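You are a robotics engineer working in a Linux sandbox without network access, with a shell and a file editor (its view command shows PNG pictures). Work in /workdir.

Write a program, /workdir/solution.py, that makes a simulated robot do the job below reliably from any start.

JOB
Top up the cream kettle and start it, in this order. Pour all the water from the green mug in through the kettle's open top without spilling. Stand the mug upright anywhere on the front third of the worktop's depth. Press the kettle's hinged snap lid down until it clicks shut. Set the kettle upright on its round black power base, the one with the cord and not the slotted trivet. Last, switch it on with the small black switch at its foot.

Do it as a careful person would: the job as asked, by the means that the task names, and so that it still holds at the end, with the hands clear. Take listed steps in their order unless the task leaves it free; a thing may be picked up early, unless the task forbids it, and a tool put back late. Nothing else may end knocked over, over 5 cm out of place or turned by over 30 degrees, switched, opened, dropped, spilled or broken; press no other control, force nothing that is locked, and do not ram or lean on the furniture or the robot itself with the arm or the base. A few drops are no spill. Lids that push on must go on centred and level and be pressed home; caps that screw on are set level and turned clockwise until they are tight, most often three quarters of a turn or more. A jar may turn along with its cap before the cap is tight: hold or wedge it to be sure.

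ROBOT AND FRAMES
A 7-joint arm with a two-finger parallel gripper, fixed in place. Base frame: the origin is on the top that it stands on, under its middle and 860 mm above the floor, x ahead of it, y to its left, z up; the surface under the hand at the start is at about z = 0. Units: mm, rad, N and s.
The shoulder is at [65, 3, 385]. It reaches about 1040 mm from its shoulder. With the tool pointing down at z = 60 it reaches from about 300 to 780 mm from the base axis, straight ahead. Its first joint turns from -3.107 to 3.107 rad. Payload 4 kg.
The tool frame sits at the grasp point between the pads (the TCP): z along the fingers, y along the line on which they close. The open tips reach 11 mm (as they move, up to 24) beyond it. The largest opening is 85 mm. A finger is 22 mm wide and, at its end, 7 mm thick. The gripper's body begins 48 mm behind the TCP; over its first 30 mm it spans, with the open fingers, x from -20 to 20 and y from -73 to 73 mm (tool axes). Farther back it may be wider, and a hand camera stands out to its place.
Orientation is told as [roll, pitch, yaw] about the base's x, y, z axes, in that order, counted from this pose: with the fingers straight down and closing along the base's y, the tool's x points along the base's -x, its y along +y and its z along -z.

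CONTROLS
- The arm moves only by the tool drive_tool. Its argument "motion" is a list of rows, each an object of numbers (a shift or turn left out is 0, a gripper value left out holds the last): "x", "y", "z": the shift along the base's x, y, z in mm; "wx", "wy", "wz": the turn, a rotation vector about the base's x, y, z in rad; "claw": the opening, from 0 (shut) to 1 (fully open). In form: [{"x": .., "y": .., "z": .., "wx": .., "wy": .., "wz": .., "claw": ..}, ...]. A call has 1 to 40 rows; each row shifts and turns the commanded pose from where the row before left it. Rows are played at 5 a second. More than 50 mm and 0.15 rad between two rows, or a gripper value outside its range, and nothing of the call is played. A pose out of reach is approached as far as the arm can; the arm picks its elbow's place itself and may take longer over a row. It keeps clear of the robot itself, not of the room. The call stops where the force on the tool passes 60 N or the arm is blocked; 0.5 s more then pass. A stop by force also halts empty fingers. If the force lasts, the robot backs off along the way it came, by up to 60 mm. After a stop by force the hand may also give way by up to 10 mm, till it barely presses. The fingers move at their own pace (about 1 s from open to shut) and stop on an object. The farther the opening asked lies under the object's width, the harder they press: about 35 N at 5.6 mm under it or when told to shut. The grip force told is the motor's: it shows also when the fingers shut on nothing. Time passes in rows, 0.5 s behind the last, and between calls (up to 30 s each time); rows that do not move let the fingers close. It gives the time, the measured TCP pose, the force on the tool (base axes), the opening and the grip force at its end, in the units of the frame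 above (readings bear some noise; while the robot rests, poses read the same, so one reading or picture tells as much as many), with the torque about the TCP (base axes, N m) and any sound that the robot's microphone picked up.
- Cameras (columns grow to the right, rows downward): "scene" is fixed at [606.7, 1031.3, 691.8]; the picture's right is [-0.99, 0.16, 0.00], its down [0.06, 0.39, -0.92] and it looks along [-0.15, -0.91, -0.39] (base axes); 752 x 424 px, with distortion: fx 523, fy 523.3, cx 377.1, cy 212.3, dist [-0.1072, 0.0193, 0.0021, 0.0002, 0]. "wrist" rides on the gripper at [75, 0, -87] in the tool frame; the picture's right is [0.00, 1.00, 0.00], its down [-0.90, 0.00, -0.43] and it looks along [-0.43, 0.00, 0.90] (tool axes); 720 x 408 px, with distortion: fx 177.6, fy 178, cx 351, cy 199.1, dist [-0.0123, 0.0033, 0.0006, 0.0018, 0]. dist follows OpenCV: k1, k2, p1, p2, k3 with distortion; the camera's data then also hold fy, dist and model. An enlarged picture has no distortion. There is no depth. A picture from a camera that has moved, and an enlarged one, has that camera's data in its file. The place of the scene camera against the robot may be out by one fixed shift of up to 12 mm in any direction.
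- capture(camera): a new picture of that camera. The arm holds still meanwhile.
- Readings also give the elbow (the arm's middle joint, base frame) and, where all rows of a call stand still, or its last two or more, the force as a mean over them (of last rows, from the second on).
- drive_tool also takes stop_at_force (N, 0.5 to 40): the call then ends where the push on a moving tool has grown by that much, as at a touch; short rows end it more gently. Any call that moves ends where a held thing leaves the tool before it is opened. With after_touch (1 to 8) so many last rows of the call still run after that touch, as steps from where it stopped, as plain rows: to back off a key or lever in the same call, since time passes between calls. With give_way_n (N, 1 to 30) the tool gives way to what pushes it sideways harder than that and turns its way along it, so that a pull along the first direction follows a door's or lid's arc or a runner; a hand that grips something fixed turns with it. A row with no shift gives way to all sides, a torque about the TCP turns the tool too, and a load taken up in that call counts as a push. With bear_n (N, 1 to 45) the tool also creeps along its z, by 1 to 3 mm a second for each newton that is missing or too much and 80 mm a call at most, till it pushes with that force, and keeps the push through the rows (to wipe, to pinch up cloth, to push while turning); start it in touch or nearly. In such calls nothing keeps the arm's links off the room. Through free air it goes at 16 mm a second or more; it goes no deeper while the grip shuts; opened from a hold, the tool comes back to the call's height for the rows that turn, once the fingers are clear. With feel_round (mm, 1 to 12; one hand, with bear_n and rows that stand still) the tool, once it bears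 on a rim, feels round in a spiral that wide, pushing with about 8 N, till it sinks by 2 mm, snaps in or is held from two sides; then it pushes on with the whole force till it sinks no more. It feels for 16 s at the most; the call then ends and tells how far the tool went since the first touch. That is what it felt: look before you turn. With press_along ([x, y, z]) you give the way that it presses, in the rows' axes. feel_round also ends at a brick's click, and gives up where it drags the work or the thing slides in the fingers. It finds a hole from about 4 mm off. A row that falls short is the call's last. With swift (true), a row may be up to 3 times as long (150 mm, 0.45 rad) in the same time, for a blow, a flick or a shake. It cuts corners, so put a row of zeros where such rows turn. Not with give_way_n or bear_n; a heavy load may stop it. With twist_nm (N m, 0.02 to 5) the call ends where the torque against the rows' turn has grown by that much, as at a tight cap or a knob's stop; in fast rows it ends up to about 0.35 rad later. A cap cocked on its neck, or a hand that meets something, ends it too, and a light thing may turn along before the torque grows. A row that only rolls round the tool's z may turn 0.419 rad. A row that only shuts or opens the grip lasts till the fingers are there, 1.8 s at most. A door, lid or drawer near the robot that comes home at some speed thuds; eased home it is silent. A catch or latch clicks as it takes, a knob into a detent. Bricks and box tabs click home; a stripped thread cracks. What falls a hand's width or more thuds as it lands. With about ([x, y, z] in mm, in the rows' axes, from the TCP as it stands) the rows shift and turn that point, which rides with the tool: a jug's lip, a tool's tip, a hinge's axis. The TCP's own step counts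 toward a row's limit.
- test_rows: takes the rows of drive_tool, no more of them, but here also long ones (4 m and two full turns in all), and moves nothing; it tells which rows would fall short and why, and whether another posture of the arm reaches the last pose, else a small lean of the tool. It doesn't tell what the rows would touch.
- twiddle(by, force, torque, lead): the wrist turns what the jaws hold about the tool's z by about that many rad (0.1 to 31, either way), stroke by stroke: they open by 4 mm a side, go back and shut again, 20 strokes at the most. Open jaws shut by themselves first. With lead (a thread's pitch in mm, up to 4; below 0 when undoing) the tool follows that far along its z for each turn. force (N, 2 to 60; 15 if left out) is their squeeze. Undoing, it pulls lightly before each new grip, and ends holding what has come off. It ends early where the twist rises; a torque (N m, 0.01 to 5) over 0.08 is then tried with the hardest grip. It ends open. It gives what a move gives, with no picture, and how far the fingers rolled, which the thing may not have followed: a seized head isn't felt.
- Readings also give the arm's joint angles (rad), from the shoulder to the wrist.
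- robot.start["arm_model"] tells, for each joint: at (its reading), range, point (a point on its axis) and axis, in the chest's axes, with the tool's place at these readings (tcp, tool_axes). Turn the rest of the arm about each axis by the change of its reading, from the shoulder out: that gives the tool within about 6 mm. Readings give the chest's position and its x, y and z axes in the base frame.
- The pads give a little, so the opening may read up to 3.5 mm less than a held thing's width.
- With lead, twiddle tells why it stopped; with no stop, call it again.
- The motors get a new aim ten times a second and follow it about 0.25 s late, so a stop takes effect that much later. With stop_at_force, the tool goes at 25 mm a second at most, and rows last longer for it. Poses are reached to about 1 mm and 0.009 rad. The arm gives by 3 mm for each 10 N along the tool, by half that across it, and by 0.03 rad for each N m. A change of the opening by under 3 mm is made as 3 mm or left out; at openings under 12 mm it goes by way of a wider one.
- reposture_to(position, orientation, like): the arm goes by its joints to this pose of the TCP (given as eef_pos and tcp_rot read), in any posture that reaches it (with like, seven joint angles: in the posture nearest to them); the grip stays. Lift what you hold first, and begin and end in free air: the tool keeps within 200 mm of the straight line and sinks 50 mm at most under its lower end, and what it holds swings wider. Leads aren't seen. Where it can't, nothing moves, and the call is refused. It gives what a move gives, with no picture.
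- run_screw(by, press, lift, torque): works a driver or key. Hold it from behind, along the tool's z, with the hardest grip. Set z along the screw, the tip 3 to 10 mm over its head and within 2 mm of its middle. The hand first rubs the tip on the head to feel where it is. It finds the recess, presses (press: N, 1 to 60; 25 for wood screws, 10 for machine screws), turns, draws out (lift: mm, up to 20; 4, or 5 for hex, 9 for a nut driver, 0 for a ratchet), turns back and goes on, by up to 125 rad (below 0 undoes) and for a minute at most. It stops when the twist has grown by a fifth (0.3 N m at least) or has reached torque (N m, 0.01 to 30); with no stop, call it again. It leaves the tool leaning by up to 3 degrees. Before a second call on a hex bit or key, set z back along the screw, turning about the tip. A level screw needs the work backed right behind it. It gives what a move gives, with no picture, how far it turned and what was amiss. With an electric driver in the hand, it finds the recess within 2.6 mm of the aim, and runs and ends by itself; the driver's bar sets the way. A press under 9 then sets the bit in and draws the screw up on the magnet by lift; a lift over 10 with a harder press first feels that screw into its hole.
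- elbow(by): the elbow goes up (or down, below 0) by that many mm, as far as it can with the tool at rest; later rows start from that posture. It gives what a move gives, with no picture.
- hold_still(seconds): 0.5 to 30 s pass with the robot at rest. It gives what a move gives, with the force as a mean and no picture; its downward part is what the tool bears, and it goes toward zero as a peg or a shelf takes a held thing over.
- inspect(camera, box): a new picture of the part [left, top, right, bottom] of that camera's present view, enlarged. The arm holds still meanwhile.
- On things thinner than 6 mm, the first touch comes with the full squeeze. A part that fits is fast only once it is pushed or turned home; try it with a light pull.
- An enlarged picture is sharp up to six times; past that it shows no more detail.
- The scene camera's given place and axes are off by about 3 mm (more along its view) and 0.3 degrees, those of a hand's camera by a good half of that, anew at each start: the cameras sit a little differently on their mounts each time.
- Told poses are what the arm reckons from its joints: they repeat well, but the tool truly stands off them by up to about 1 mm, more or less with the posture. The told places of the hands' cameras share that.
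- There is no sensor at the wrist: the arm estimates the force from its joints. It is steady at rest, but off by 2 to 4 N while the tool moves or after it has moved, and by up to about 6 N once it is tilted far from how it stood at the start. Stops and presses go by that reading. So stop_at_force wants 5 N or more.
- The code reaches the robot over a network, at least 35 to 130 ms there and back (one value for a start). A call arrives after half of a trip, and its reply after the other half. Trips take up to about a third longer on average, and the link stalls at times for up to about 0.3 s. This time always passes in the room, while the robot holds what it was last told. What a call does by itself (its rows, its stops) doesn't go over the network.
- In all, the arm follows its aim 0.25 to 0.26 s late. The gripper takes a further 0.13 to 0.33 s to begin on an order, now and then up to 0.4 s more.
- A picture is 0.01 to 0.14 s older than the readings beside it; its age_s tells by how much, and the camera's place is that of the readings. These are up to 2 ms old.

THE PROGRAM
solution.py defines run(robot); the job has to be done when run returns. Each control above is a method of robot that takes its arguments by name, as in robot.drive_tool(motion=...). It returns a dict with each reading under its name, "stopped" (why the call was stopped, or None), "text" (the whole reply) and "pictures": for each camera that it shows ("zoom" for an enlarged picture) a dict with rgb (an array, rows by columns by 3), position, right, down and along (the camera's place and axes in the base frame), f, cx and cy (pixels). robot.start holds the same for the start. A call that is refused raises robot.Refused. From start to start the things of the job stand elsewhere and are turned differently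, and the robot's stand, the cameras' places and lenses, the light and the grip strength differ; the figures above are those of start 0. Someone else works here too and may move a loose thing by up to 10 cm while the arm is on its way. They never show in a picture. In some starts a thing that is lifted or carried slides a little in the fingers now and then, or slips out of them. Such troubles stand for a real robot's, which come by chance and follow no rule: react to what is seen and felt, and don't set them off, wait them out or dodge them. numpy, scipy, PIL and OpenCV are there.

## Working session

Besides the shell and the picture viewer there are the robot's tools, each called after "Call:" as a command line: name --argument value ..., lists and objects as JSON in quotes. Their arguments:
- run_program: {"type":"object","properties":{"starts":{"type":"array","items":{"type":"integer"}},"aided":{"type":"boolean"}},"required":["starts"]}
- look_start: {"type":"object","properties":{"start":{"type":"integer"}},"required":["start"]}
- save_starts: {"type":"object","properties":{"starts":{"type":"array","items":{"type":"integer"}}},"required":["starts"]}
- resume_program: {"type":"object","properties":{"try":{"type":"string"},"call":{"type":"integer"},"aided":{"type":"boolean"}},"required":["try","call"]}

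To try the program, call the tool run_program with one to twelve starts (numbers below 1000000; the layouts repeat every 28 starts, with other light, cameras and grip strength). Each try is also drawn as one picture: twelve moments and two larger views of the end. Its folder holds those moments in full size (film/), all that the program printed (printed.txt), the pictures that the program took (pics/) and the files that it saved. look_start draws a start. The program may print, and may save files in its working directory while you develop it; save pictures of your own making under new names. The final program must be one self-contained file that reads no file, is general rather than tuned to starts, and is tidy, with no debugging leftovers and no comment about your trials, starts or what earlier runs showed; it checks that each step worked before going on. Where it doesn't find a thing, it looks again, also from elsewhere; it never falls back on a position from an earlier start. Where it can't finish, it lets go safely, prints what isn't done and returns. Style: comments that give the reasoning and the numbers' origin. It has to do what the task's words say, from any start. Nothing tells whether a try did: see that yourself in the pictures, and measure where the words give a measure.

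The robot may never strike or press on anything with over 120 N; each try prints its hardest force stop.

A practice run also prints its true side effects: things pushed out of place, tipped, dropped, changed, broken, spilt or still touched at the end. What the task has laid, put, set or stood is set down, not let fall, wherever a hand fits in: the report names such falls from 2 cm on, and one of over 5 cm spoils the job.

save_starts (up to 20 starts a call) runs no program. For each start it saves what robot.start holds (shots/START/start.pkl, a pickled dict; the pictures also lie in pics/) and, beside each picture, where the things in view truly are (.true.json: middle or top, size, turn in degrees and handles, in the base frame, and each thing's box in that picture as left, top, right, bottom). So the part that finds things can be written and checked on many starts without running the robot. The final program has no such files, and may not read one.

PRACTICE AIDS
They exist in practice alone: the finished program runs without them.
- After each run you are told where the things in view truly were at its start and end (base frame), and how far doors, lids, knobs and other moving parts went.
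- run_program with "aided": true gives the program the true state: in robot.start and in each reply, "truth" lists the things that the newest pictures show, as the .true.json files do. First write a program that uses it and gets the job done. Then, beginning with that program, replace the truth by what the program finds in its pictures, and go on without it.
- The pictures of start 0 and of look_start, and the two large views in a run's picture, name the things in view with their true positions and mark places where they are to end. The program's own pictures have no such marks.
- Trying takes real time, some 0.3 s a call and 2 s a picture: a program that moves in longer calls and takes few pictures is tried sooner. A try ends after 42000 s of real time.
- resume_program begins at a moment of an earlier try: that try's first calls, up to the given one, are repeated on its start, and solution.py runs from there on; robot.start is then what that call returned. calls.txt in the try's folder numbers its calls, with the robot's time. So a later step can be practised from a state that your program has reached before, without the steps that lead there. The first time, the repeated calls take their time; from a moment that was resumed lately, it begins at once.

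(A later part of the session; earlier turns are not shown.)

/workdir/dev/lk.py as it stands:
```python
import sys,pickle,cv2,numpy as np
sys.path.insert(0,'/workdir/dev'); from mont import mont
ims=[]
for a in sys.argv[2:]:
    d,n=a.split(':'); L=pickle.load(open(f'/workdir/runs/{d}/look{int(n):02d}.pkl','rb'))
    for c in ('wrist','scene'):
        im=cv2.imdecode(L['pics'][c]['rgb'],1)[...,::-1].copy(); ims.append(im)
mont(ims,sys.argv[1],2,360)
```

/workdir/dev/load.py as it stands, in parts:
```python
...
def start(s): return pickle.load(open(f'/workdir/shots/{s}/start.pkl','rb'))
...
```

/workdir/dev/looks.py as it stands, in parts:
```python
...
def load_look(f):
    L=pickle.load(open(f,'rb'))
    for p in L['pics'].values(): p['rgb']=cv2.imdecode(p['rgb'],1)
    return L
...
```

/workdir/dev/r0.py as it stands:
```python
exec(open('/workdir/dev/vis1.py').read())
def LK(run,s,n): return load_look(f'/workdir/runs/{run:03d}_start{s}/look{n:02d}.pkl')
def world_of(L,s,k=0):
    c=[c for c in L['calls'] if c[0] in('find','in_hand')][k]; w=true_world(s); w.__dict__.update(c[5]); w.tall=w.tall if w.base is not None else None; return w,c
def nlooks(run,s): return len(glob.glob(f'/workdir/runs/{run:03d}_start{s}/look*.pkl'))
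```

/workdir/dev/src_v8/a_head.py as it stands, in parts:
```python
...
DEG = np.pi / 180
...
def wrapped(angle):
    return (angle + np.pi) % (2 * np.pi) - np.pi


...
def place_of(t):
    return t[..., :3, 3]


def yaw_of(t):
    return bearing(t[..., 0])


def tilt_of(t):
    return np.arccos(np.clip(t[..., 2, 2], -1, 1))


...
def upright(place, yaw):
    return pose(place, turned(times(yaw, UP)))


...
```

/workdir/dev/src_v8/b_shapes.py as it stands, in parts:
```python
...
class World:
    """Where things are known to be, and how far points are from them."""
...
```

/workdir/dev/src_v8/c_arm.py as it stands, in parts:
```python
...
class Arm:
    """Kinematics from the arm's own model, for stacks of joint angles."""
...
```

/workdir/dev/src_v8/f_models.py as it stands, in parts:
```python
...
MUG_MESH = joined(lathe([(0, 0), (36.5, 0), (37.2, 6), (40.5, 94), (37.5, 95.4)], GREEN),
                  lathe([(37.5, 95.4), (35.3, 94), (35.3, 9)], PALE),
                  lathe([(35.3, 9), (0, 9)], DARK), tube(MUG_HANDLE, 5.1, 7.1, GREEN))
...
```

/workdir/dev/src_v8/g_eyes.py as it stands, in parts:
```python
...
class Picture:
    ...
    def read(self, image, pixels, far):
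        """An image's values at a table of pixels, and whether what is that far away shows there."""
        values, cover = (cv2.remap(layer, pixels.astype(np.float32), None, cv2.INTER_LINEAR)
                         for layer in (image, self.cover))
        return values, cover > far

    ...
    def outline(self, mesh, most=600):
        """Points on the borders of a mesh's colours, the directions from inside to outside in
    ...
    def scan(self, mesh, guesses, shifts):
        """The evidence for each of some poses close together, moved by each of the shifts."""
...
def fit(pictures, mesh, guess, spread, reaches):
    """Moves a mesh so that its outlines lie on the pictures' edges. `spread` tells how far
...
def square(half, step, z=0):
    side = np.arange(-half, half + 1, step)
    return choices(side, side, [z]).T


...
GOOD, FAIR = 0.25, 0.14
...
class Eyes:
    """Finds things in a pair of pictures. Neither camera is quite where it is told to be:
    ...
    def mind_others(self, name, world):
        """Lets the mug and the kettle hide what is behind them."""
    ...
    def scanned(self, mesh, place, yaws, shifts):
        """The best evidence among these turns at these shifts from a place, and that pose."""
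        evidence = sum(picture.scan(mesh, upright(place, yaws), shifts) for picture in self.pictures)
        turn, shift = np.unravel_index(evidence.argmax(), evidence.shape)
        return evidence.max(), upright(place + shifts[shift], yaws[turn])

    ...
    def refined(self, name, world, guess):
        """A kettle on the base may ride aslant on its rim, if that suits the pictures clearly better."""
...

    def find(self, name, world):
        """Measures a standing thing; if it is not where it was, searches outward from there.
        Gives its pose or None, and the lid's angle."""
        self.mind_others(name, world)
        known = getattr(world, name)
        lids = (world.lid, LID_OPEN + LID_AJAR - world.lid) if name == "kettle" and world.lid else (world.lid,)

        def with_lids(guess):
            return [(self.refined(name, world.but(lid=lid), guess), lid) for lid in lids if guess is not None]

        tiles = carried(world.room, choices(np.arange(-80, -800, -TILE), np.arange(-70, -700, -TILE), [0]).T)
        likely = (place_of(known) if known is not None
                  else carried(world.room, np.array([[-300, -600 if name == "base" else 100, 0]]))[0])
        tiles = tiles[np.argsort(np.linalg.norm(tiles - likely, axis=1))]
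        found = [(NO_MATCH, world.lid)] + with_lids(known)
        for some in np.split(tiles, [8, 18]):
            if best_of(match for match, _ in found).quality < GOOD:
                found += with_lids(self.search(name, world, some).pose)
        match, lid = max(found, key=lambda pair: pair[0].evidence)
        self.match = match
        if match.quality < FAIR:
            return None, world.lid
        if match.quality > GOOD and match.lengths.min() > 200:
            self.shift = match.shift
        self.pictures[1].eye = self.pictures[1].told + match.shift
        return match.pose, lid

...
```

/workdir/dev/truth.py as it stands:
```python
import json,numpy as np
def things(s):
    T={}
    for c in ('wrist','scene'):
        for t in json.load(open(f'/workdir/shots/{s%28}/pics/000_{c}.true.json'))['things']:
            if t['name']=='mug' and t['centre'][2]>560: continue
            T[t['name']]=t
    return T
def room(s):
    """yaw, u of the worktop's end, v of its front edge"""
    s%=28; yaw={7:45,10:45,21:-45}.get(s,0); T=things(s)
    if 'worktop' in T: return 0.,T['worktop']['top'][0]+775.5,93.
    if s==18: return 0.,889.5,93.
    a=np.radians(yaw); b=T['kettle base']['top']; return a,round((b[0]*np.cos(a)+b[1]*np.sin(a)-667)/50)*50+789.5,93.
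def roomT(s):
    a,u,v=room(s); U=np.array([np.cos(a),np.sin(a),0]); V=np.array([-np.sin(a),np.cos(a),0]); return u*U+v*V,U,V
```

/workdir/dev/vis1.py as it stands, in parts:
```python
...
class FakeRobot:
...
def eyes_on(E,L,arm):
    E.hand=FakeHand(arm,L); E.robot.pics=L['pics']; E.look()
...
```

View /workdir/view/a.png

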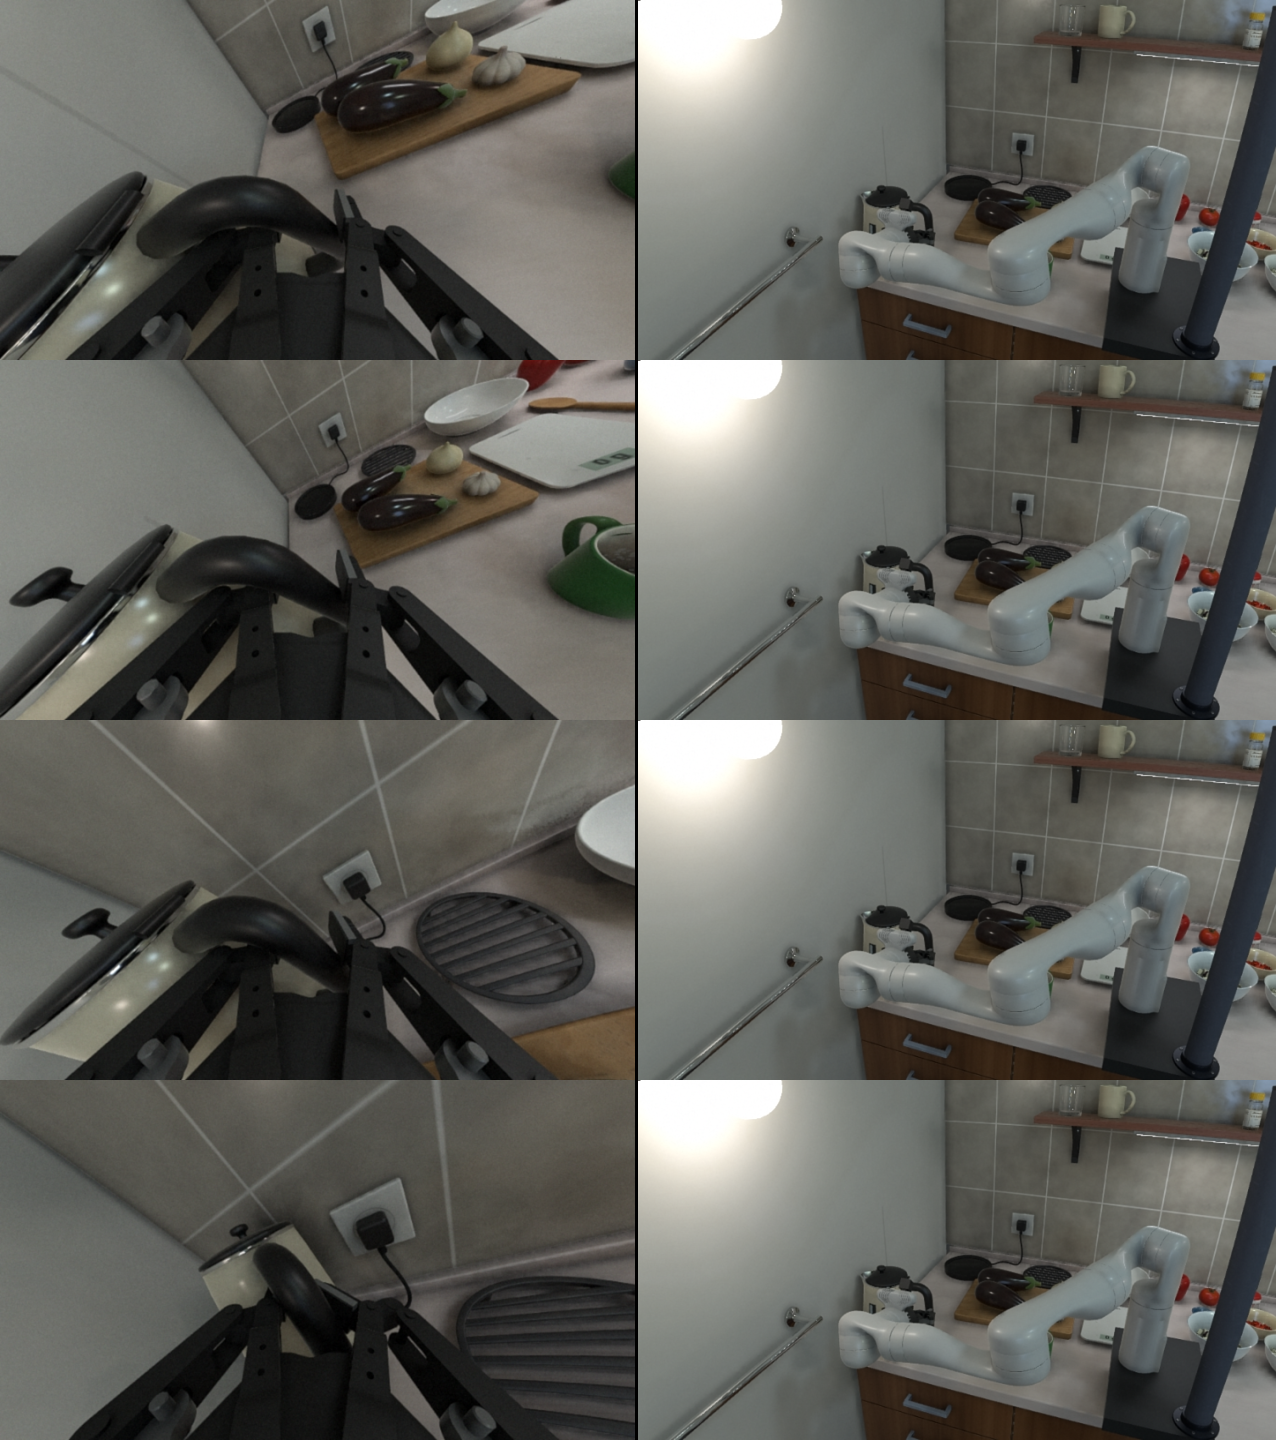

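```bash
cd /workdir && export OMP_NUM_THREADS=1 OPENBLAS_NUM_THREADS=1 && python3 dev/lk.py view/b.png 068_start694:3 068_start694:4 068_start694:6 && sed -n 26,70p runs/068_start694/spy.txt | cut -c1-200
```

```text
    plan make_ready pour 1.31 2.9s
    LOOK 7 call 33 shift>come_to>look
    find mug at [290  35   0] chg [ 2 -1  0] [ 0  0 -1] ERR [ 0 -1  0] [0 0 0] q 0.26 [1364  438] 0.1s lid 82
  34 grasp drive 73.0 [314  17 151] F [2 1 0] w 85.2 0   
  35 grasp drive 77.2 [290  35  66] F [2 0 0] w 85.2 0   
  36 shift drive 79.0 [291  35  66] F [ 2 -1  1] w 76.9 41   [(mug, [[306, 25, 48], -36, 0])]
  37 shift drive 80.8 [290  34  91] F [ 2  0 -7] w 76.9 40   [(mug, [[305, 24, 72], -36, 0])]
    LOOK 8 call 39 shift>check_hold>look
    in_hand mug at [291  34  25] chg [2 0 0] [-1 -1  0] ERR [ 2 -1  1] [-1 -1  0] q 0.34 [831 299] 0.1s tilt 1
  40 shift drive 82.9 [340  11  91] F [ 1  0 -4] w 76.9 40   [(mug, [[352, -3, 72], -51, 1])]
  41 look captu [(mug, [[352, -2, 72], -51, 1])]
    LOOK 9 call 42 shift>check_hold>look
    in_hand mug at [341  10  25] chg [ 0 -1  0] [-1  0  0] ERR [ 0 -3  0] [-2  0  0] q 0.35 [825 287] 0.1s tilt 2
  43 set_down drive 84.7 [341  11  80] F [ 1  0 -4] w 76.9 40   [(mug, [[353, -3, 61], -51, 0])]
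  44 shift drive 88.0 [341  11  66] F [ 1  0 -3] w 76.9 40 stopped in row 13: the force on the tool changed by as much   [(mug, [[353, -3, 48], -51, 0])]
  45 set_down drive 89.3 [341  11  66] F [ 1 -1  0] w 85.2 0   
  46 let_go drive 93.5 [361 -14 150] F [ 1 -1 -2] w 85.2 0   
    LOOK 10 call 48 make_ready>shift>look
    find mug at [341  12   0] chg [0 1 0] [0 0 0] ERR [0 0 0] [0 0 0] q 0.27 [1364  401] 0.1s lid 82
    plan make_ready pour 1.29 4.8s
    LOOK 11 call 61 pour>come_to>look
    find mug at [341   8   0] chg [ 1 -3  0] [ 0  0 -1] ERR [ 0 -4  0] [ 0  0 -2] q 0.44 [653 392] 0.1s lid 82
  62 grasp drive 124.8 [362  99  71] F [ 0 -2 -2] w 85.2 0   
  63 grasp drive 129.0 [342  12  50] F [ 0 -3 -2] w 85.2 0   
  64 pour drive 130.7 [342  12  50] F [ 0 -3 -1] w 76.3 40   
  65 pour drive 132.5 [342  14  74] F [ 1 -2 -6] w 76.3 40   [(mug, [[354, -1, 72], -51, 0])]
    LOOK 12 call 67 pour>check_hold>look
    in_hand mug at [342  10  26] chg [0 1 1] [-1  0  0] ERR [ 0 -3  1] [-1  0 -1] q 0.34 [686 327] 0.1s tilt 1
  68 pour drive 136.3 [342  12 384] F [-1 -2 -5] w 76.3 40   [(mug, [[353, -2, 382], -51, 1])]
    LOOK 13 call 70 pour>check_hold>look
    in_hand mug at [341   9 335] chg [0 1 1] [-1  0  0] ERR [-1 -4  1] [-2  1 -1] q 0.37 [682 203] 0.1s tilt 2
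    plan plan pour 1.08 0.5s
  71 pour drive 139.9 [525  -2 383] F [-2 -2 -7] w 76.3 40   [(mug, [[540, -14, 382], -36, 0])]
  72 look captu [(mug, [[540, -13, 382], -36, 0])]
    LOOK 14 call 73 pour>check_hold>look
    in_hand mug at [525  -5 335] chg [0 1 2] [-1  0  0] ERR [ 0 -3  1] [-1  0 -1] q 0.35 [690 102] 0.1s tilt 1
  74 pour drive 143.5 [530  11 398] F [ 0  0 -4] w 76.3 40   [(mug, [[546, 3, 392], -32, 45])]
    LOOK 15 call 76 pour>check_hold>look
    in_hand mug at [542  42 361] chg [-1  0  1] [-1  0  0] ERR [ 1 -3 -1] [-1  1 -1] q 0.38 [690 192] 0.1s tilt 44
  77 pour drive 148.4 [522  -6 389] F [ 0  0 -3] w 76.3 40   [(mug, [[541, -8, 384], -13, 114])]
  78 run hold_ 151.4 [523  -6 389] F [-1  0 -3] w 76.3 40   
    LOOK 16 call 80 run>pour>look
    in_hand mug at [539  38 406] chg [-1  0  0] [-1  1  0] ERR [ 2  0 -2] [-1  2  0] q 0.32 [685 171] 0.1s tilt 113
  81 retreat drive 157.8 [525  -3 384] F [ 0 -2 -3] w 76.3 40   [(mug, [[540, -14, 382], -36, 0])]
    LOOK 17 call 83 run>stand_mug>look
```

View /workdir/view/b.png

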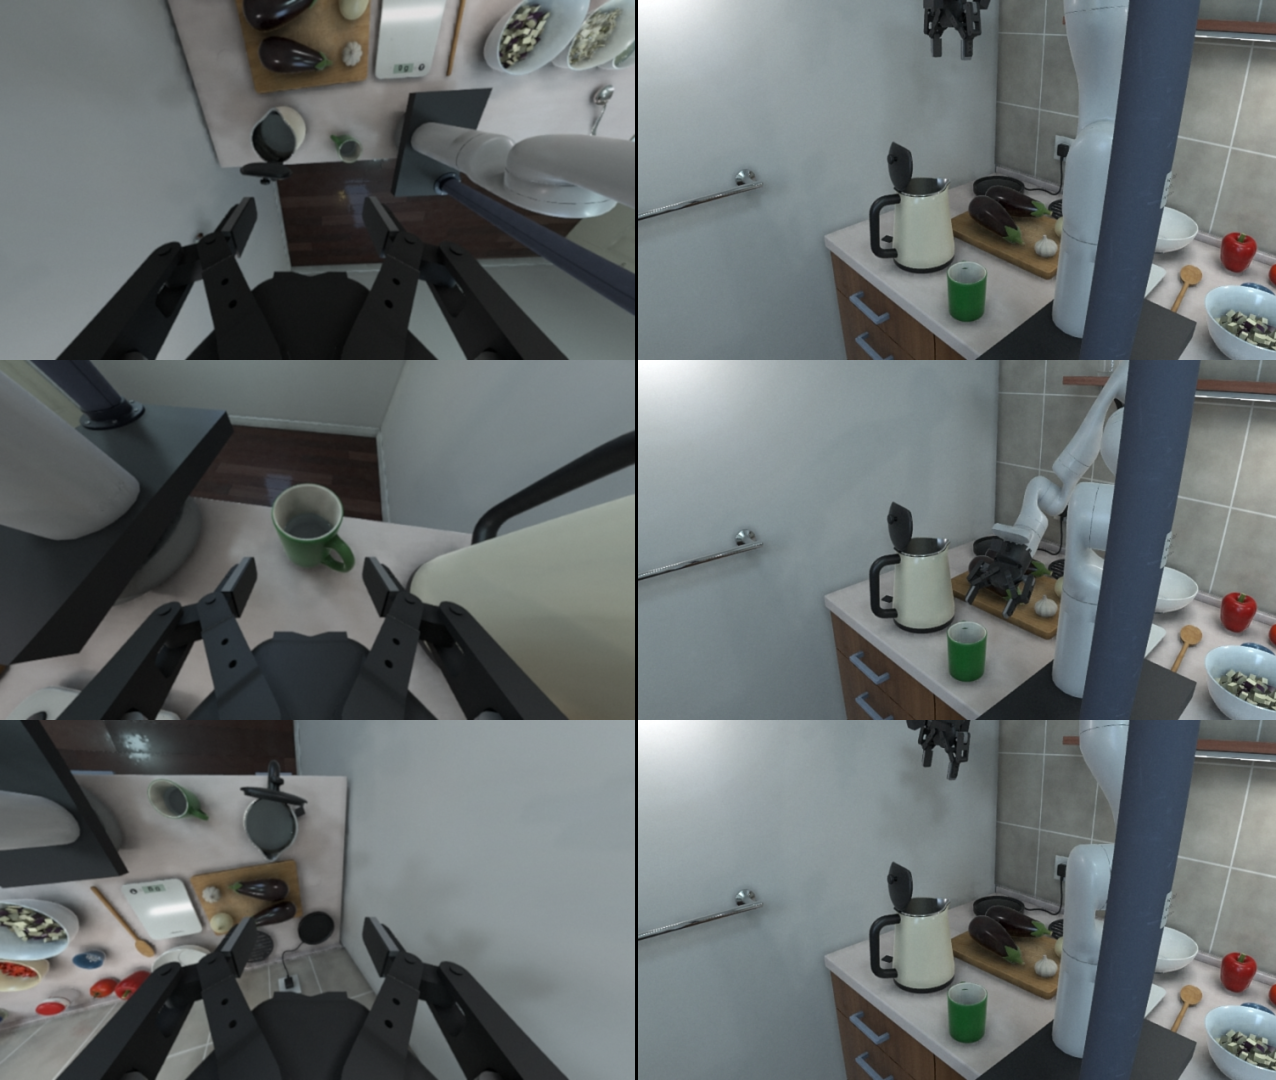

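```bash
cd /workdir && cat dev/t39.py && cat dev/load.py && cat dev/tru.py | head -60 && ls -d runs/* | tail -60 | tr '\n' ' '
```

```text
exec(open('/workdir/dev/r0.py').read())
def st(k,T):
    z=(inverse(k)@T)[:3,2]; rel=-np.arcsin(z[2])/DEG; sw=np.arctan2(z[0],abs(z[1]))/DEG; dip=-np.arcsin(T[2,2])/DEG
    return np.array([dip-rel,-sw,dip-rel-.5*sw])
E=[]
for d in sorted(sum((glob.glob('/workdir/runs/'+a) for a in sys.argv[1:]),[])):
    out=[]
    for f in sorted(glob.glob(d+'/look*.pkl')):
        R=pickle.load(open(f,'rb'))
        for c in R['calls']:
            if c[0]=='in_hand' and c[1]=='kettle' and c[6] is not None and c[4] is not None and R['width']>30:
                a,b=st(c[4],R['tool']),st(c[6],R['tool']); 
                if abs(b[1])<30: E.append(a-b); out.append('%4.1f %4.1f (%4.1f %4.1f)'%(*a[:2],*b[:2]))
    if out: print(d[14:17],d[-3:],' | '.join(out[:6]))
E=np.array(E); print(E.mean(0),E.std(0))
import sys,glob,pickle,time,json; sys.path.insert(0,'/workdir/dev')
for _f in sorted(glob.glob('/workdir/'+__import__('os').environ.get('SRC','src')+'/?_*.py')): exec(compile(open(_f).read(),_f,'exec'))
import truth as TR
np.set_printoptions(precision=2,suppress=True,linewidth=170)
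def true_pose(t,off):
    y=t['yaw']*DEG; p=np.array(t['centre'])-off*heading(y); p[2]=0; return upright(p,y)
def true_world(s):
    T=TR.things(s); c,U,V=TR.roomT(s); w=World()
    w.room=upright(c+8*U+9*V,np.arctan2(U[1],U[0])); w.mug=true_pose(T['mug'],19); w.kettle=true_pose(T['kettle'],31.33)
    b=np.array(T['kettle base']['top']); b[2]=0; w.base=upright(b,0)
    def tall(p):
        P=carried(inverse(w.room),p)*[1,1,0]
        d=np.minimum(to_line(P,np.array([[-330,-462,0],[-258,-453,0.]]))-47,to_line(P,np.array([[-330,-348,0],[-278,-358,0.]]))-47)
        d=np.minimum(d,np.minimum(to_line(P,np.array([[-410,-482,0],[-330,-462,0.]])),to_line(P,np.array([[-430,-320,0],[-330,-348,0.]])))-30)
        d=np.minimum(d,to_line(P,np.array([[-500,-450,0],[-505,-335,0.]]))-40)
        return np.minimum(d,330-np.linalg.norm((p-place_of(w.base))[...,:2],axis=-1))
    w.tall=tall
    return w
def start(s): return pickle.load(open(f'/workdir/shots/{s}/start.pkl','rb'))
def hp(t): # heading and dip of the tool
    z=t[:3,2]; return round(np.arctan2(z[1],z[0])/DEG),round(-np.arcsin(z[2])/DEG)
def why(arm,w,ways,n=600):
    cost,f=ways; i=np.random.default_rng(0).choice(len(cost),min(n,len(cost)),replace=False); legs=f(i)
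    for k,leg in enumerate(legs):
        re=arm.in_reach(leg.path)
        h=least_gap(lambda p:w.distance(p,leg.touch),leg.path,hand_balls(leg.opening))>leg.margin
        print(' leg',k,'reach',re.mean(0),'\n    hand',h.mean(0))
        if leg.load:
            parts,held,touch=leg.load
            print('    load',(least_gap(lambda p:w.distance(p,touch),leg.path@np.broadcast_to(held,(len(i),4,4))[:,None],parts)>leg.margin).mean(0))
    print(' all',(spare_room(arm,w,legs)>0).mean())
# ---- truth poses (dev only)
from scipy.optimize import least_squares
def truth_pose(T,name,guess=None):
    t=T.get(name if name!='base' else 'kettle base')
    if t is None: return None
    if name=='base':
        if 'top' not in t: return None
        return upright(np.array(t['top'])*[1,1,0],0)
    off,zc,hd={'mug':(19,47.5,[72.8,0,56]),'kettle':(31.33,98,[125.3,0,113])}[name]
    y=t['yaw']*DEG; g=upright(np.array(t['centre'])-off*heading(y)-zc*UP,y)
    if t['tilt']==0 and name=='mug': return g
    if guess is not None and t['tilt']>20: g=guess
    A=[[off,0,zc],hd]; B=[t['centre'],t['handles'][0]]
    if name=='kettle':
        for k,a in (('kettle lid',[61.5,0,199]),('kettle switch',[36,-62.4,22])):
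            if k in T: A.append(a); B.append(T[k]['pivot'])
    A=np.array(A,float); B=np.array(B,float)
    P=lambda x: pose(x[:3])@about(place_of(g),x[3:]/100)@g
    def res(x):
        p=P(x); r=[(carried(p,A)-B).ravel(),[(tilt_of(p)/DEG-t['tilt'])*(.3 if t['tilt'] else 1)],[wrapped(yaw_of(p)-y)/DEG*(.7 if t['tilt']<60 else 0)]]
        r.append(gap_between(guess if guess is not None else g,p)[1]/DEG*.03)
        return np.concatenate(r)
    return P(least_squares(res,np.full(6,.01)).x)
def merged(*replies):
    T={}
    for r in replies:
        for t in r.get('truth',[]):
            if t['name']=='mug' and t['centre'][2]==628: continue
            if t['name']=='kettle base' and 'top' not in t: T['base body']=t; continue
            T[t['name']]=t
    return T
runs/042_start656 runs/042_start657 runs/042_start659 runs/042_start660 runs/042_start661 runs/043_start660 runs/044_start650 runs/045_start650 runs/046_start660 runs/047_start661 runs/048_start659 runs/049_start595 runs/049_start630 runs/049_start644 runs/049_start647 runs/049_start650 runs/049_start655 runs/049_start659 runs/049_start661 runs/050_start657 runs/051_start657 runs/052_start657 runs/053_start657 runs/054_start657 runs/055_start661 runs/056_start650 runs/057_start672 runs/057_start673 runs/057_start674 runs/057_start675 runs/057_start676 runs/057_start677 runs/057_start678 runs/057_start679 runs/057_start680 runs/057_start681 runs/057_start682 runs/057_start683 runs/058_start675 runs/059_start675 runs/060_start675 runs/061_start675 runs/062_start679 runs/063_start650 runs/064_start680 runs/065_start680 runs/066_start650 runs/067_start675 runs/068_start684 runs/068_start686 runs/068_start687 runs/068_start688 runs/068_start689 runs/068_start690 runs/068_start691 runs/068_start692 runs/068_start693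 runs/068_start694 runs/068_start695 runs/068_start696 
```

```bash
cd /workdir && cat dev/r0.py && ls runs/*/look03.pkl | wc -l && cat > dev/t41.py <<'EOF'
exec(open('/workdir/dev/r0.py').read())
# logged errors of every find of a standing mug or kettle
for name in ('mug','kettle'):
    E=[]
    for f in sorted(glob.glob('/workdir/runs/*/look*.pkl')):
        R=pickle.load(open(f,'rb'))
        for c in R['calls']:
            if c[0]=='find' and c[1]==name and c[4] is not None and c[6] is not None and c[4] is not c[2]:
                e=wrapped(yaw_of(c[4])-yaw_of(c[6]))/DEG; E.append(e)
                if abs(e)>6: print(name,f[14:],R['by'][-3:],round(e))
    E=np.abs(E); print(name,len(E),np.percentile(E,[50,90,99]))
EOF
export OMP_NUM_THREADS=1 OPENBLAS_NUM_THREADS=1; python3 dev/t41.py
```

```text
exec(open('/workdir/dev/vis1.py').read())
def LK(run,s,n): return load_look(f'/workdir/runs/{run:03d}_start{s}/look{n:02d}.pkl')
def world_of(L,s,k=0):
    c=[c for c in L['calls'] if c[0] in('find','in_hand')][k]; w=true_world(s); w.__dict__.update(c[5]); w.tall=w.tall if w.base is not None else None; return w,c
def nlooks(run,s): return len(glob.glob(f'/workdir/runs/{run:03d}_start{s}/look*.pkl'))
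128Traceback (most recent call last):
  File "/workdir/dev/t41.py", line 8, in <module>
    if c[0]=='find' and c[1]==name and c[4] is not None and c[6] is not None and c[4] is not c[2]:
                                                            ~^^^
IndexError: tuple index out of range
```

```bash
cd /workdir && cat dev/vis1.py && sed -i "s/if c\[0\]=='find' and c\[1\]==name/if len(c)>6 and c[0]=='find' and c[1]==name/" dev/t41.py && export OMP_NUM_THREADS=1 OPENBLAS_NUM_THREADS=1; python3 dev/t41.py
```

```text
exec(open('/workdir/dev/vis0.py').read())
class FakeHand:
    def __init__(s,arm,L): s.arm=arm; s.tool=L['tool']; s.q=L['q']; s.width=L['width']
def true_white(p,W):
    P=Picture(p,128); pts=carried(W.room,choices(np.arange(-640,-30,20),np.arange(-230,-20,20),[0]).T); px=P.project(pts)[None]
    c=P.read(P.rgb,px,0)[0][0]; c=c[c.sum(1)>0]; c=c[np.argsort(c.sum(1))[len(c)//2:]]; return np.median(c,0)
def runs(pat):
    for d in sorted(glob.glob(pat)):
        s=int(d.split('start')[1]); arm=Arm(start(s%28)); W=true_world(s); fs=sorted(glob.glob(d+'/look*.pkl'))
        if not fs: continue
        L=load_look(fs[0]); white={c:true_white(L['pics'][c],W) for c in('wrist','scene')}
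        yield s,arm,W,white,fs
def pics(L,arm,white):
    P=[Picture(L['pics'][c],white[c]) for c in('wrist','scene')]; B=robot_balls(FakeHand(arm,L))
    for p in P: p.hide(B)
    return P
def show(P,mesh=None,k=2,crop=True,maps=False):
    im=(np.clip(P.maps[...,[2,0,1]]*[.5,1,1],0,1)*255).astype(np.uint8) if maps else (255*(P.rgb[:,:,::-1]/255.)**.7).astype(np.uint8)
    im=cv2.resize(im,None,fx=k,fy=k,interpolation=cv2.INTER_CUBIC); m=cv2.resize(np.uint8(P.cover<FAR),None,fx=k,fy=k,interpolation=cv2.INTER_NEAREST); im[(m>cv2.erode(m,None))]=(255,200,0)
    if mesh is not None:
        o=P.outline(mesh)
        if len(o.points)>3: fr=P.read_at(P.rgb,o.points[None])[1][0]; o=Outline(o.points[fr],o.across[fr],o.colours[fr],o.length)
        if len(o.points)<3: return im
        px=(P.project(o.points)+.5)*k-.5
        for p,c in zip(px,o.colours): cv2.circle(im,tuple(np.rint(p).astype(int)),1,[(0,255,0),(0,255,255),(255,0,255),(255,255,255)][c],-1)
        if crop: a=np.maximum(px.min(0)-30,0).astype(int); b=(px.max(0)+30).astype(int); im=im[a[1]:b[1],a[0]:b[0]]
    return im
mug_mesh=lambda:MUG_MESH
base_mesh=lambda:BASE_MESH
class FakeRobot:
    def capture(s,camera): return {'pictures':{camera:s.pics[camera]}}
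    def inspect(s,camera,box): return {'pictures':{'zoom':s.pics.get('zoom',s.pics['scene'])}}
def eyes_on(E,L,arm):
    E.hand=FakeHand(arm,L); E.robot.pics=L['pics']; E.look()
def start_look(s):
    st=start(s); return dict(pics=st['pictures'],tool=pose(st['eef_pos'],Rotation.from_euler('xyz',st['tcp_rot']).as_matrix()@FINGERS_DOWN),q=np.array(st['joint angles']),width=st['grip_width'])
def room_err(W,r):
    if r is None: return None
    return np.r_[place_of(inverse(W.room)@r)[:2],wrapped(yaw_of(r)-yaw_of(W.room))/DEG].round(1)
mug 057_start675/look13.pkl ['run', 'stand_mug', 'look'] 10
mug 057_start680/look17.pkl ['run', 'stand_mug', 'look'] 8
mug 068_start694/look03.pkl ['run', 'survey', 'look'] -173
mug 068_start694/look04.pkl ['pour', 'come_to', 'look'] -172
mug 243 [0.6  1.67 9.34]
kettle 628 [0.3  0.88 1.72]
```

```bash
cd /workdir && cat > dev/t42.py <<'EOF'
exec(open('/workdir/dev/r0.py').read())
def setup(d,n):
    s=int(d.split('start')[1]); arm=Arm(start(s%28)); L=load_look(f'/workdir/runs/{d}/look{n:02d}.pkl')
    E=Eyes(FakeRobot(),None); E.whites=list(L['state']['whites']); E.mounts=list(L['state']['mounts']); E.shift=L['state']['shift']; eyes_on(E,L,arm)
    c=[c for c in L['calls'] if c[0]=='find' and c[1]=='mug'][0]; w=World(); w.__dict__.update(c[5]); return E,L,w,c
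if __name__=='__main__':
  for a in sys.argv[1:]:
    d,n=a.split(':'); E,L,w,c=setup(d,int(n)); E.mind_others('mug',w); t=c[6]
    print(a,'true yaw',yaw_of(t)/DEG)
    ys=np.arange(0,360,15)*DEG
    for P in E.pictures: print('  scan',P.scan(MUG_MESH,upright(place_of(c[4]),yaw_of(t)+ys),square(4,2)).max(1).round())
    ms=[fit(E.pictures,MUG_MESH,upright(place_of(c[4]),yaw_of(t)+y),[10,10,0,0,0,.1,5,5,5],(16,8,4)) for y in ys]
    print('  fit',np.round([m.evidence for m in ms])); print('  yaw',np.round([wrapped(yaw_of(m.pose)-yaw_of(t))/DEG for m in ms]))
EOF
export OMP_NUM_THREADS=1 OPENBLAS_NUM_THREADS=1; python3 dev/t42.py 068_start694:3 068_start694:4 068_start694:6 057_start675:13 057_start680:17
```

```text
068_start694:3 true yaw -38.0
  scan [91. 70. 65. 67. 68. 65. 71. 67. 75. 70. 75. 79. 76. 72. 69. 69. 71. 72. 62. 65. 60. 69. 67. 67.]
  scan [128. 129. 115.  97. 113. 101.  73.  96.  89. 110. 116. 120. 120. 116. 106.  99. 104.  96.  97.  95. 106. 137. 129. 129.]
  fit [267. 251. 239. 207. 212. 206. 204. 191. 214. 217. 239. 242. 241. 236. 213. 207. 191. 191. 170. 199. 208. 234. 242. 259.]
  yaw [   0.    5.   25.   45.   63.   74.   89.  106.  123.  135.  154.  167. -178. -168. -148. -134. -119. -103.  -88.  -74.  -43.  -40.  -28.   -4.]
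068_start694:4 true yaw -38.0
  scan [340. 185. 221. 243. 192. 221. 229. 257. 255. 252. 255. 264. 226. 220. 233. 226. 205. 205. 187. 208. 203. 252. 206. 229.]
  scan [185. 178. 177. 162. 162. 161. 153. 146. 149. 163. 181. 180. 181. 181. 161. 150. 146. 136. 151. 149. 157. 172. 174. 182.]
  fit [547. 533. 404. 378. 367. 387. 394. 407. 406. 415. 436. 429. 423. 420. 382. 362. 353. 357. 350. 359. 370. 401. 399. 538.]
  yaw [  -0.   -0.   27.   43.   59.   77.   91.  106.  120.  132.  152.  165. -179. -169. -159. -137. -120. -105.  -90.  -74.  -59.  -42.  -26.   -1.]
068_start694:6 true yaw -36.0
  scan [165. 140. 138. 124. 117. 113. 117. 116. 114. 131. 140. 126. 126. 113. 142. 133. 130. 126. 120. 122. 125. 130. 129. 133.]
  scan [177. 178. 177. 151. 162. 157. 159. 152. 165. 167. 180. 177. 180. 181. 163. 132. 142. 152. 148. 153. 153. 174. 174. 175.]
  fit [334. 323. 285. 256. 246. 235. 240. 236. 240. 277. 290. 292. 297. 290. 260. 243. 237. 235. 238. 238. 256. 269. 267. 319.]
  yaw [   1.    4.   24.   44.   58.   77.   92.  108.  124.  147.  154.  169. -179. -168. -149. -136. -119. -105.  -89.  -74.  -43.  -40.  -29.   -1.]
057_start675:13 true yaw -105.0
  scan [285. 287. 289. 295. 280. 287. 275. 220. 270. 247. 252. 267. 268. 254. 208. 217. 274. 249. 285. 292. 280. 296. 283. 287.]
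  scan [0. 0. 0. 0. 0. 0. 0. 0. 0. 0. 0. 0. 0. 0. 0. 0. 0. 0. 0. 0. 0. 0. 0. 0.]
  fit [280. 285. 284. 269. 254. 238. 234. 222. 204. 206. 221. 247. 249. 235. 224. 218. 223. 226. 229. 250. 279. 286. 284. 281.]
  yaw [   1.   16.   31.   40.   43.   74.   89.  104.  124.  133.  162.  168. -178. -172. -151. -135. -117. -102.  -86.  -73.  -48.  -42.  -30.  -14.]
057_start680:17 true yaw -118.99999999999997
  scan [290. 288. 290. 288. 290. 307. 269. 270. 220. 273. 227. 207. 259. 269. 282. 253. 240. 221. 231. 230. 279. 275. 285. 287.]
  scan [ 9.  6.  8.  6.  3. -3. -5.  0.  0.  3.  5.  7.  9.  6.  9.  6.  9.  6.  9.  6.  5.  4.  4.  8.]
  fit [275. 274. 277. 279. 274. 272. 251. 225. 235. 226. 197. 224. 208. 244. 248. 228. 202. 204. 208. 216. 231. 256. 268. 276.]
  yaw [   3.   16.   31.   45.   59.   71.   75.  104.  119.  133.  154.  165. -168. -162. -152. -141. -120. -105.  -91.  -70.  -55.  -42.  -17.  -14.]
```

```bash
cd /workdir && python3 - <<'EOF'
p='src/g_eyes.py'; s=open(p).read()
old="""        match, lid = max(found, key=lambda pair: pair[0].evidence)
        self.match = match
        if match.quality < FAIR:
            return None, world.lid
"""
new="""        match, lid = max(found, key=lambda pair: pair[0].evidence)
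        self.match = match
        if match.quality < FAIR:
            return None, world.lid
        if name == "mug":
            match = self.handle_checked(match, world)
"""
assert old in s; s=s.replace(old,new)
old="""    def find(self, name, world):
"""
new='''    def handle_checked(self, match, world):
        """The mug matches well at any turn, since its handle is a small part of its outline.
        So all turns are weighed again at its place; one that is a twentieth better is taken."""
        self.pictures[1].eye = self.pictures[1].told + match.shift
        guess = self.scanned(MUG_MESH, place_of(match.pose), np.arange(0, 360, 10) * DEG, square(4, 2))[1]
        self.pictures[1].eye = self.pictures[1].told + self.shift
        other = self.refined("mug", world, guess)
        return other if other.evidence > 1.05 * match.evidence else match

    def find(self, name, world):
'''
assert old in s; s=s.replace(old,new); open(p,'w').write(s)
EOF
cat > dev/t43.py <<'EOF'
__name__='x'; exec(open('/workdir/dev/t42.py').read())
part=int(sys.argv[1]); out=[]
for f in sorted(glob.glob('/workdir/runs/0[3-6]*/look*.pkl'))[part::2]:
    R=pickle.load(open(f,'rb'))
    cs=[c for c in R['calls'] if len(c)>6 and c[0]=='find' and c[1]=='mug']
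    if not cs or 'state' not in R or cs[0][6] is None or cs[0][4] is cs[0][2] or R['by'][-1]!='look': continue
    d,n=f.split('/')[3],int(f[-6:-4]); errs=[]
    for mode in ('as','flip'):
        E,L,w,c=setup(d,n); t=c[6]
        if tilt_of(t)>.05 or t[2,3]>5: break
        if mode=='flip': w.mug=upright(place_of(t),yaw_of(t)+np.random.uniform(60,300)*DEG)
        p,_=E.find('mug',w); errs.append(999 if p is None else round(wrapped(yaw_of(p)-yaw_of(t))/DEG))
    if len(errs)==2:
        out.append(errs)
        if max(map(abs,errs))>5: print(d,n,R['by'][-3:],errs,'was',round(wrapped(yaw_of(c[4])-yaw_of(t))/DEG),flush=True)
print(len(out),np.percentile(np.abs(out),[50,90,99],axis=0).T)
EOF
export OMP_NUM_THREADS=1 OPENBLAS_NUM_THREADS=1; (python3 dev/t43.py 0 > /tmp/o0 2>&1 & python3 dev/t43.py 1 > /tmp/o1 2>&1; wait); cat /tmp/o0 /tmp/o1
```

```text
057_start675 13 ['run', 'stand_mug', 'look'] [9, -47] was 10
057_start680 8 ['pour', 'come_to', 'look'] [1, -23] was 3
057_start683 13 ['run', 'stand_mug', 'look'] [2, 16] was 1
068_start684 4 ['pour', 'come_to', 'look'] [2, 26] was 2
068_start695 8 ['pour', 'come_to', 'look'] [1, -61] was 1
68 [[ 1.    1.3   4.31]
 [ 1.    2.   51.62]]
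057_start678 17 ['run', 'stand_mug', 'look'] [4, -33] was 3
057_start680 17 ['run', 'stand_mug', 'look'] [9, -16] was 8
057_start683 4 ['pour', 'come_to', 'look'] [3, 153] was 3
068_start684 13 ['run', 'stand_mug', 'look'] [0, 78] was 0
068_start694 20 ['run', 'stand_mug', 'look'] [-1, 42] was -2
67 [[  1.    1.    5.7]
 [  0.    2.4 103.5]]
```

```bash
cd /workdir && ls -ld --time-style=full-iso runs/068_start* | awk '{print $6,$7,$9}' && ls -l --time-style=full-iso runs/068_start696 | head -5 && cp -r src dev/src_v9 && awk 'length>110 {print FILENAME": "FNR": "length}' src/*.py && grep -n "self\.score\|self\.match\|self\.other" src/*.py
```

```text
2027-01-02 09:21:58.626954177 runs/068_start684
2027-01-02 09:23:02.774957244 runs/068_start686
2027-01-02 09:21:26.906952661 runs/068_start687
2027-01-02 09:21:52.718953895 runs/068_start688
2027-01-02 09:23:08.178957503 runs/068_start689
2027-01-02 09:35:19.302992455 runs/068_start690
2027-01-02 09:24:06.178960275 runs/068_start691
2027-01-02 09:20:15.490949247 runs/068_start692
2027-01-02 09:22:51.482956704 runs/068_start693
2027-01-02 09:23:51.394959569 runs/068_start694
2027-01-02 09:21:09.626951835 runs/068_start695
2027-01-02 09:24:01.538960053 runs/068_start696
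total 30820
-rw-r--r-- 1 agent agent    3939 1970-01-01 00:00:00.000000000 +0000 calls.txt
drwxr-xr-x 2 agent agent    4096 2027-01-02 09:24:01.514960052 +0000 film
-rw-r--r-- 1 agent agent 1356964 1970-01-01 00:00:00.000000000 +0000 film.png
-rw-r--r-- 1 agent agent  851378 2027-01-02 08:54:29.935408857 +0000 look01.pkl
src/d_ways.py: 173: 112
src/d_ways.py: 234: 114
src/d_ways.py: 317: 112
src/f_models.py: 47: 111
src/g_eyes.py: 38: 114
src/g_eyes.py: 140: 116
src/g_eyes.py: 271: 111
src/g_eyes.py: 346: 111
src/g_eyes.py: 374: 118
src/g_eyes.py: 380: 115
src/g_eyes.py: 393: 125
src/g_eyes.py: 394: 113
src/g_eyes.py: 426: 118
src/h_job.py: 392: 115
src/h_job.py: 430: 114
src/g_eyes.py:274:        self.score = np.array([front[i].max(), side[i].max()]) / len(self.overviews)
src/g_eyes.py:360:        self.match = match
src/g_eyes.py:374:        still = self.match = fit(self.pictures, mesh_of(name, world.lid), known, [2, 2, 0, 0, 0, 0.02, 3, 3, 3], (4,))
src/g_eyes.py:379:        self.other = other
src/g_eyes.py:396:        self.match = best
src/g_eyes.py:406:        self.match = match
src/g_eyes.py:416:        self.score = 0
src/g_eyes.py:423:            self.score = max(self.score, ridge.max())
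```

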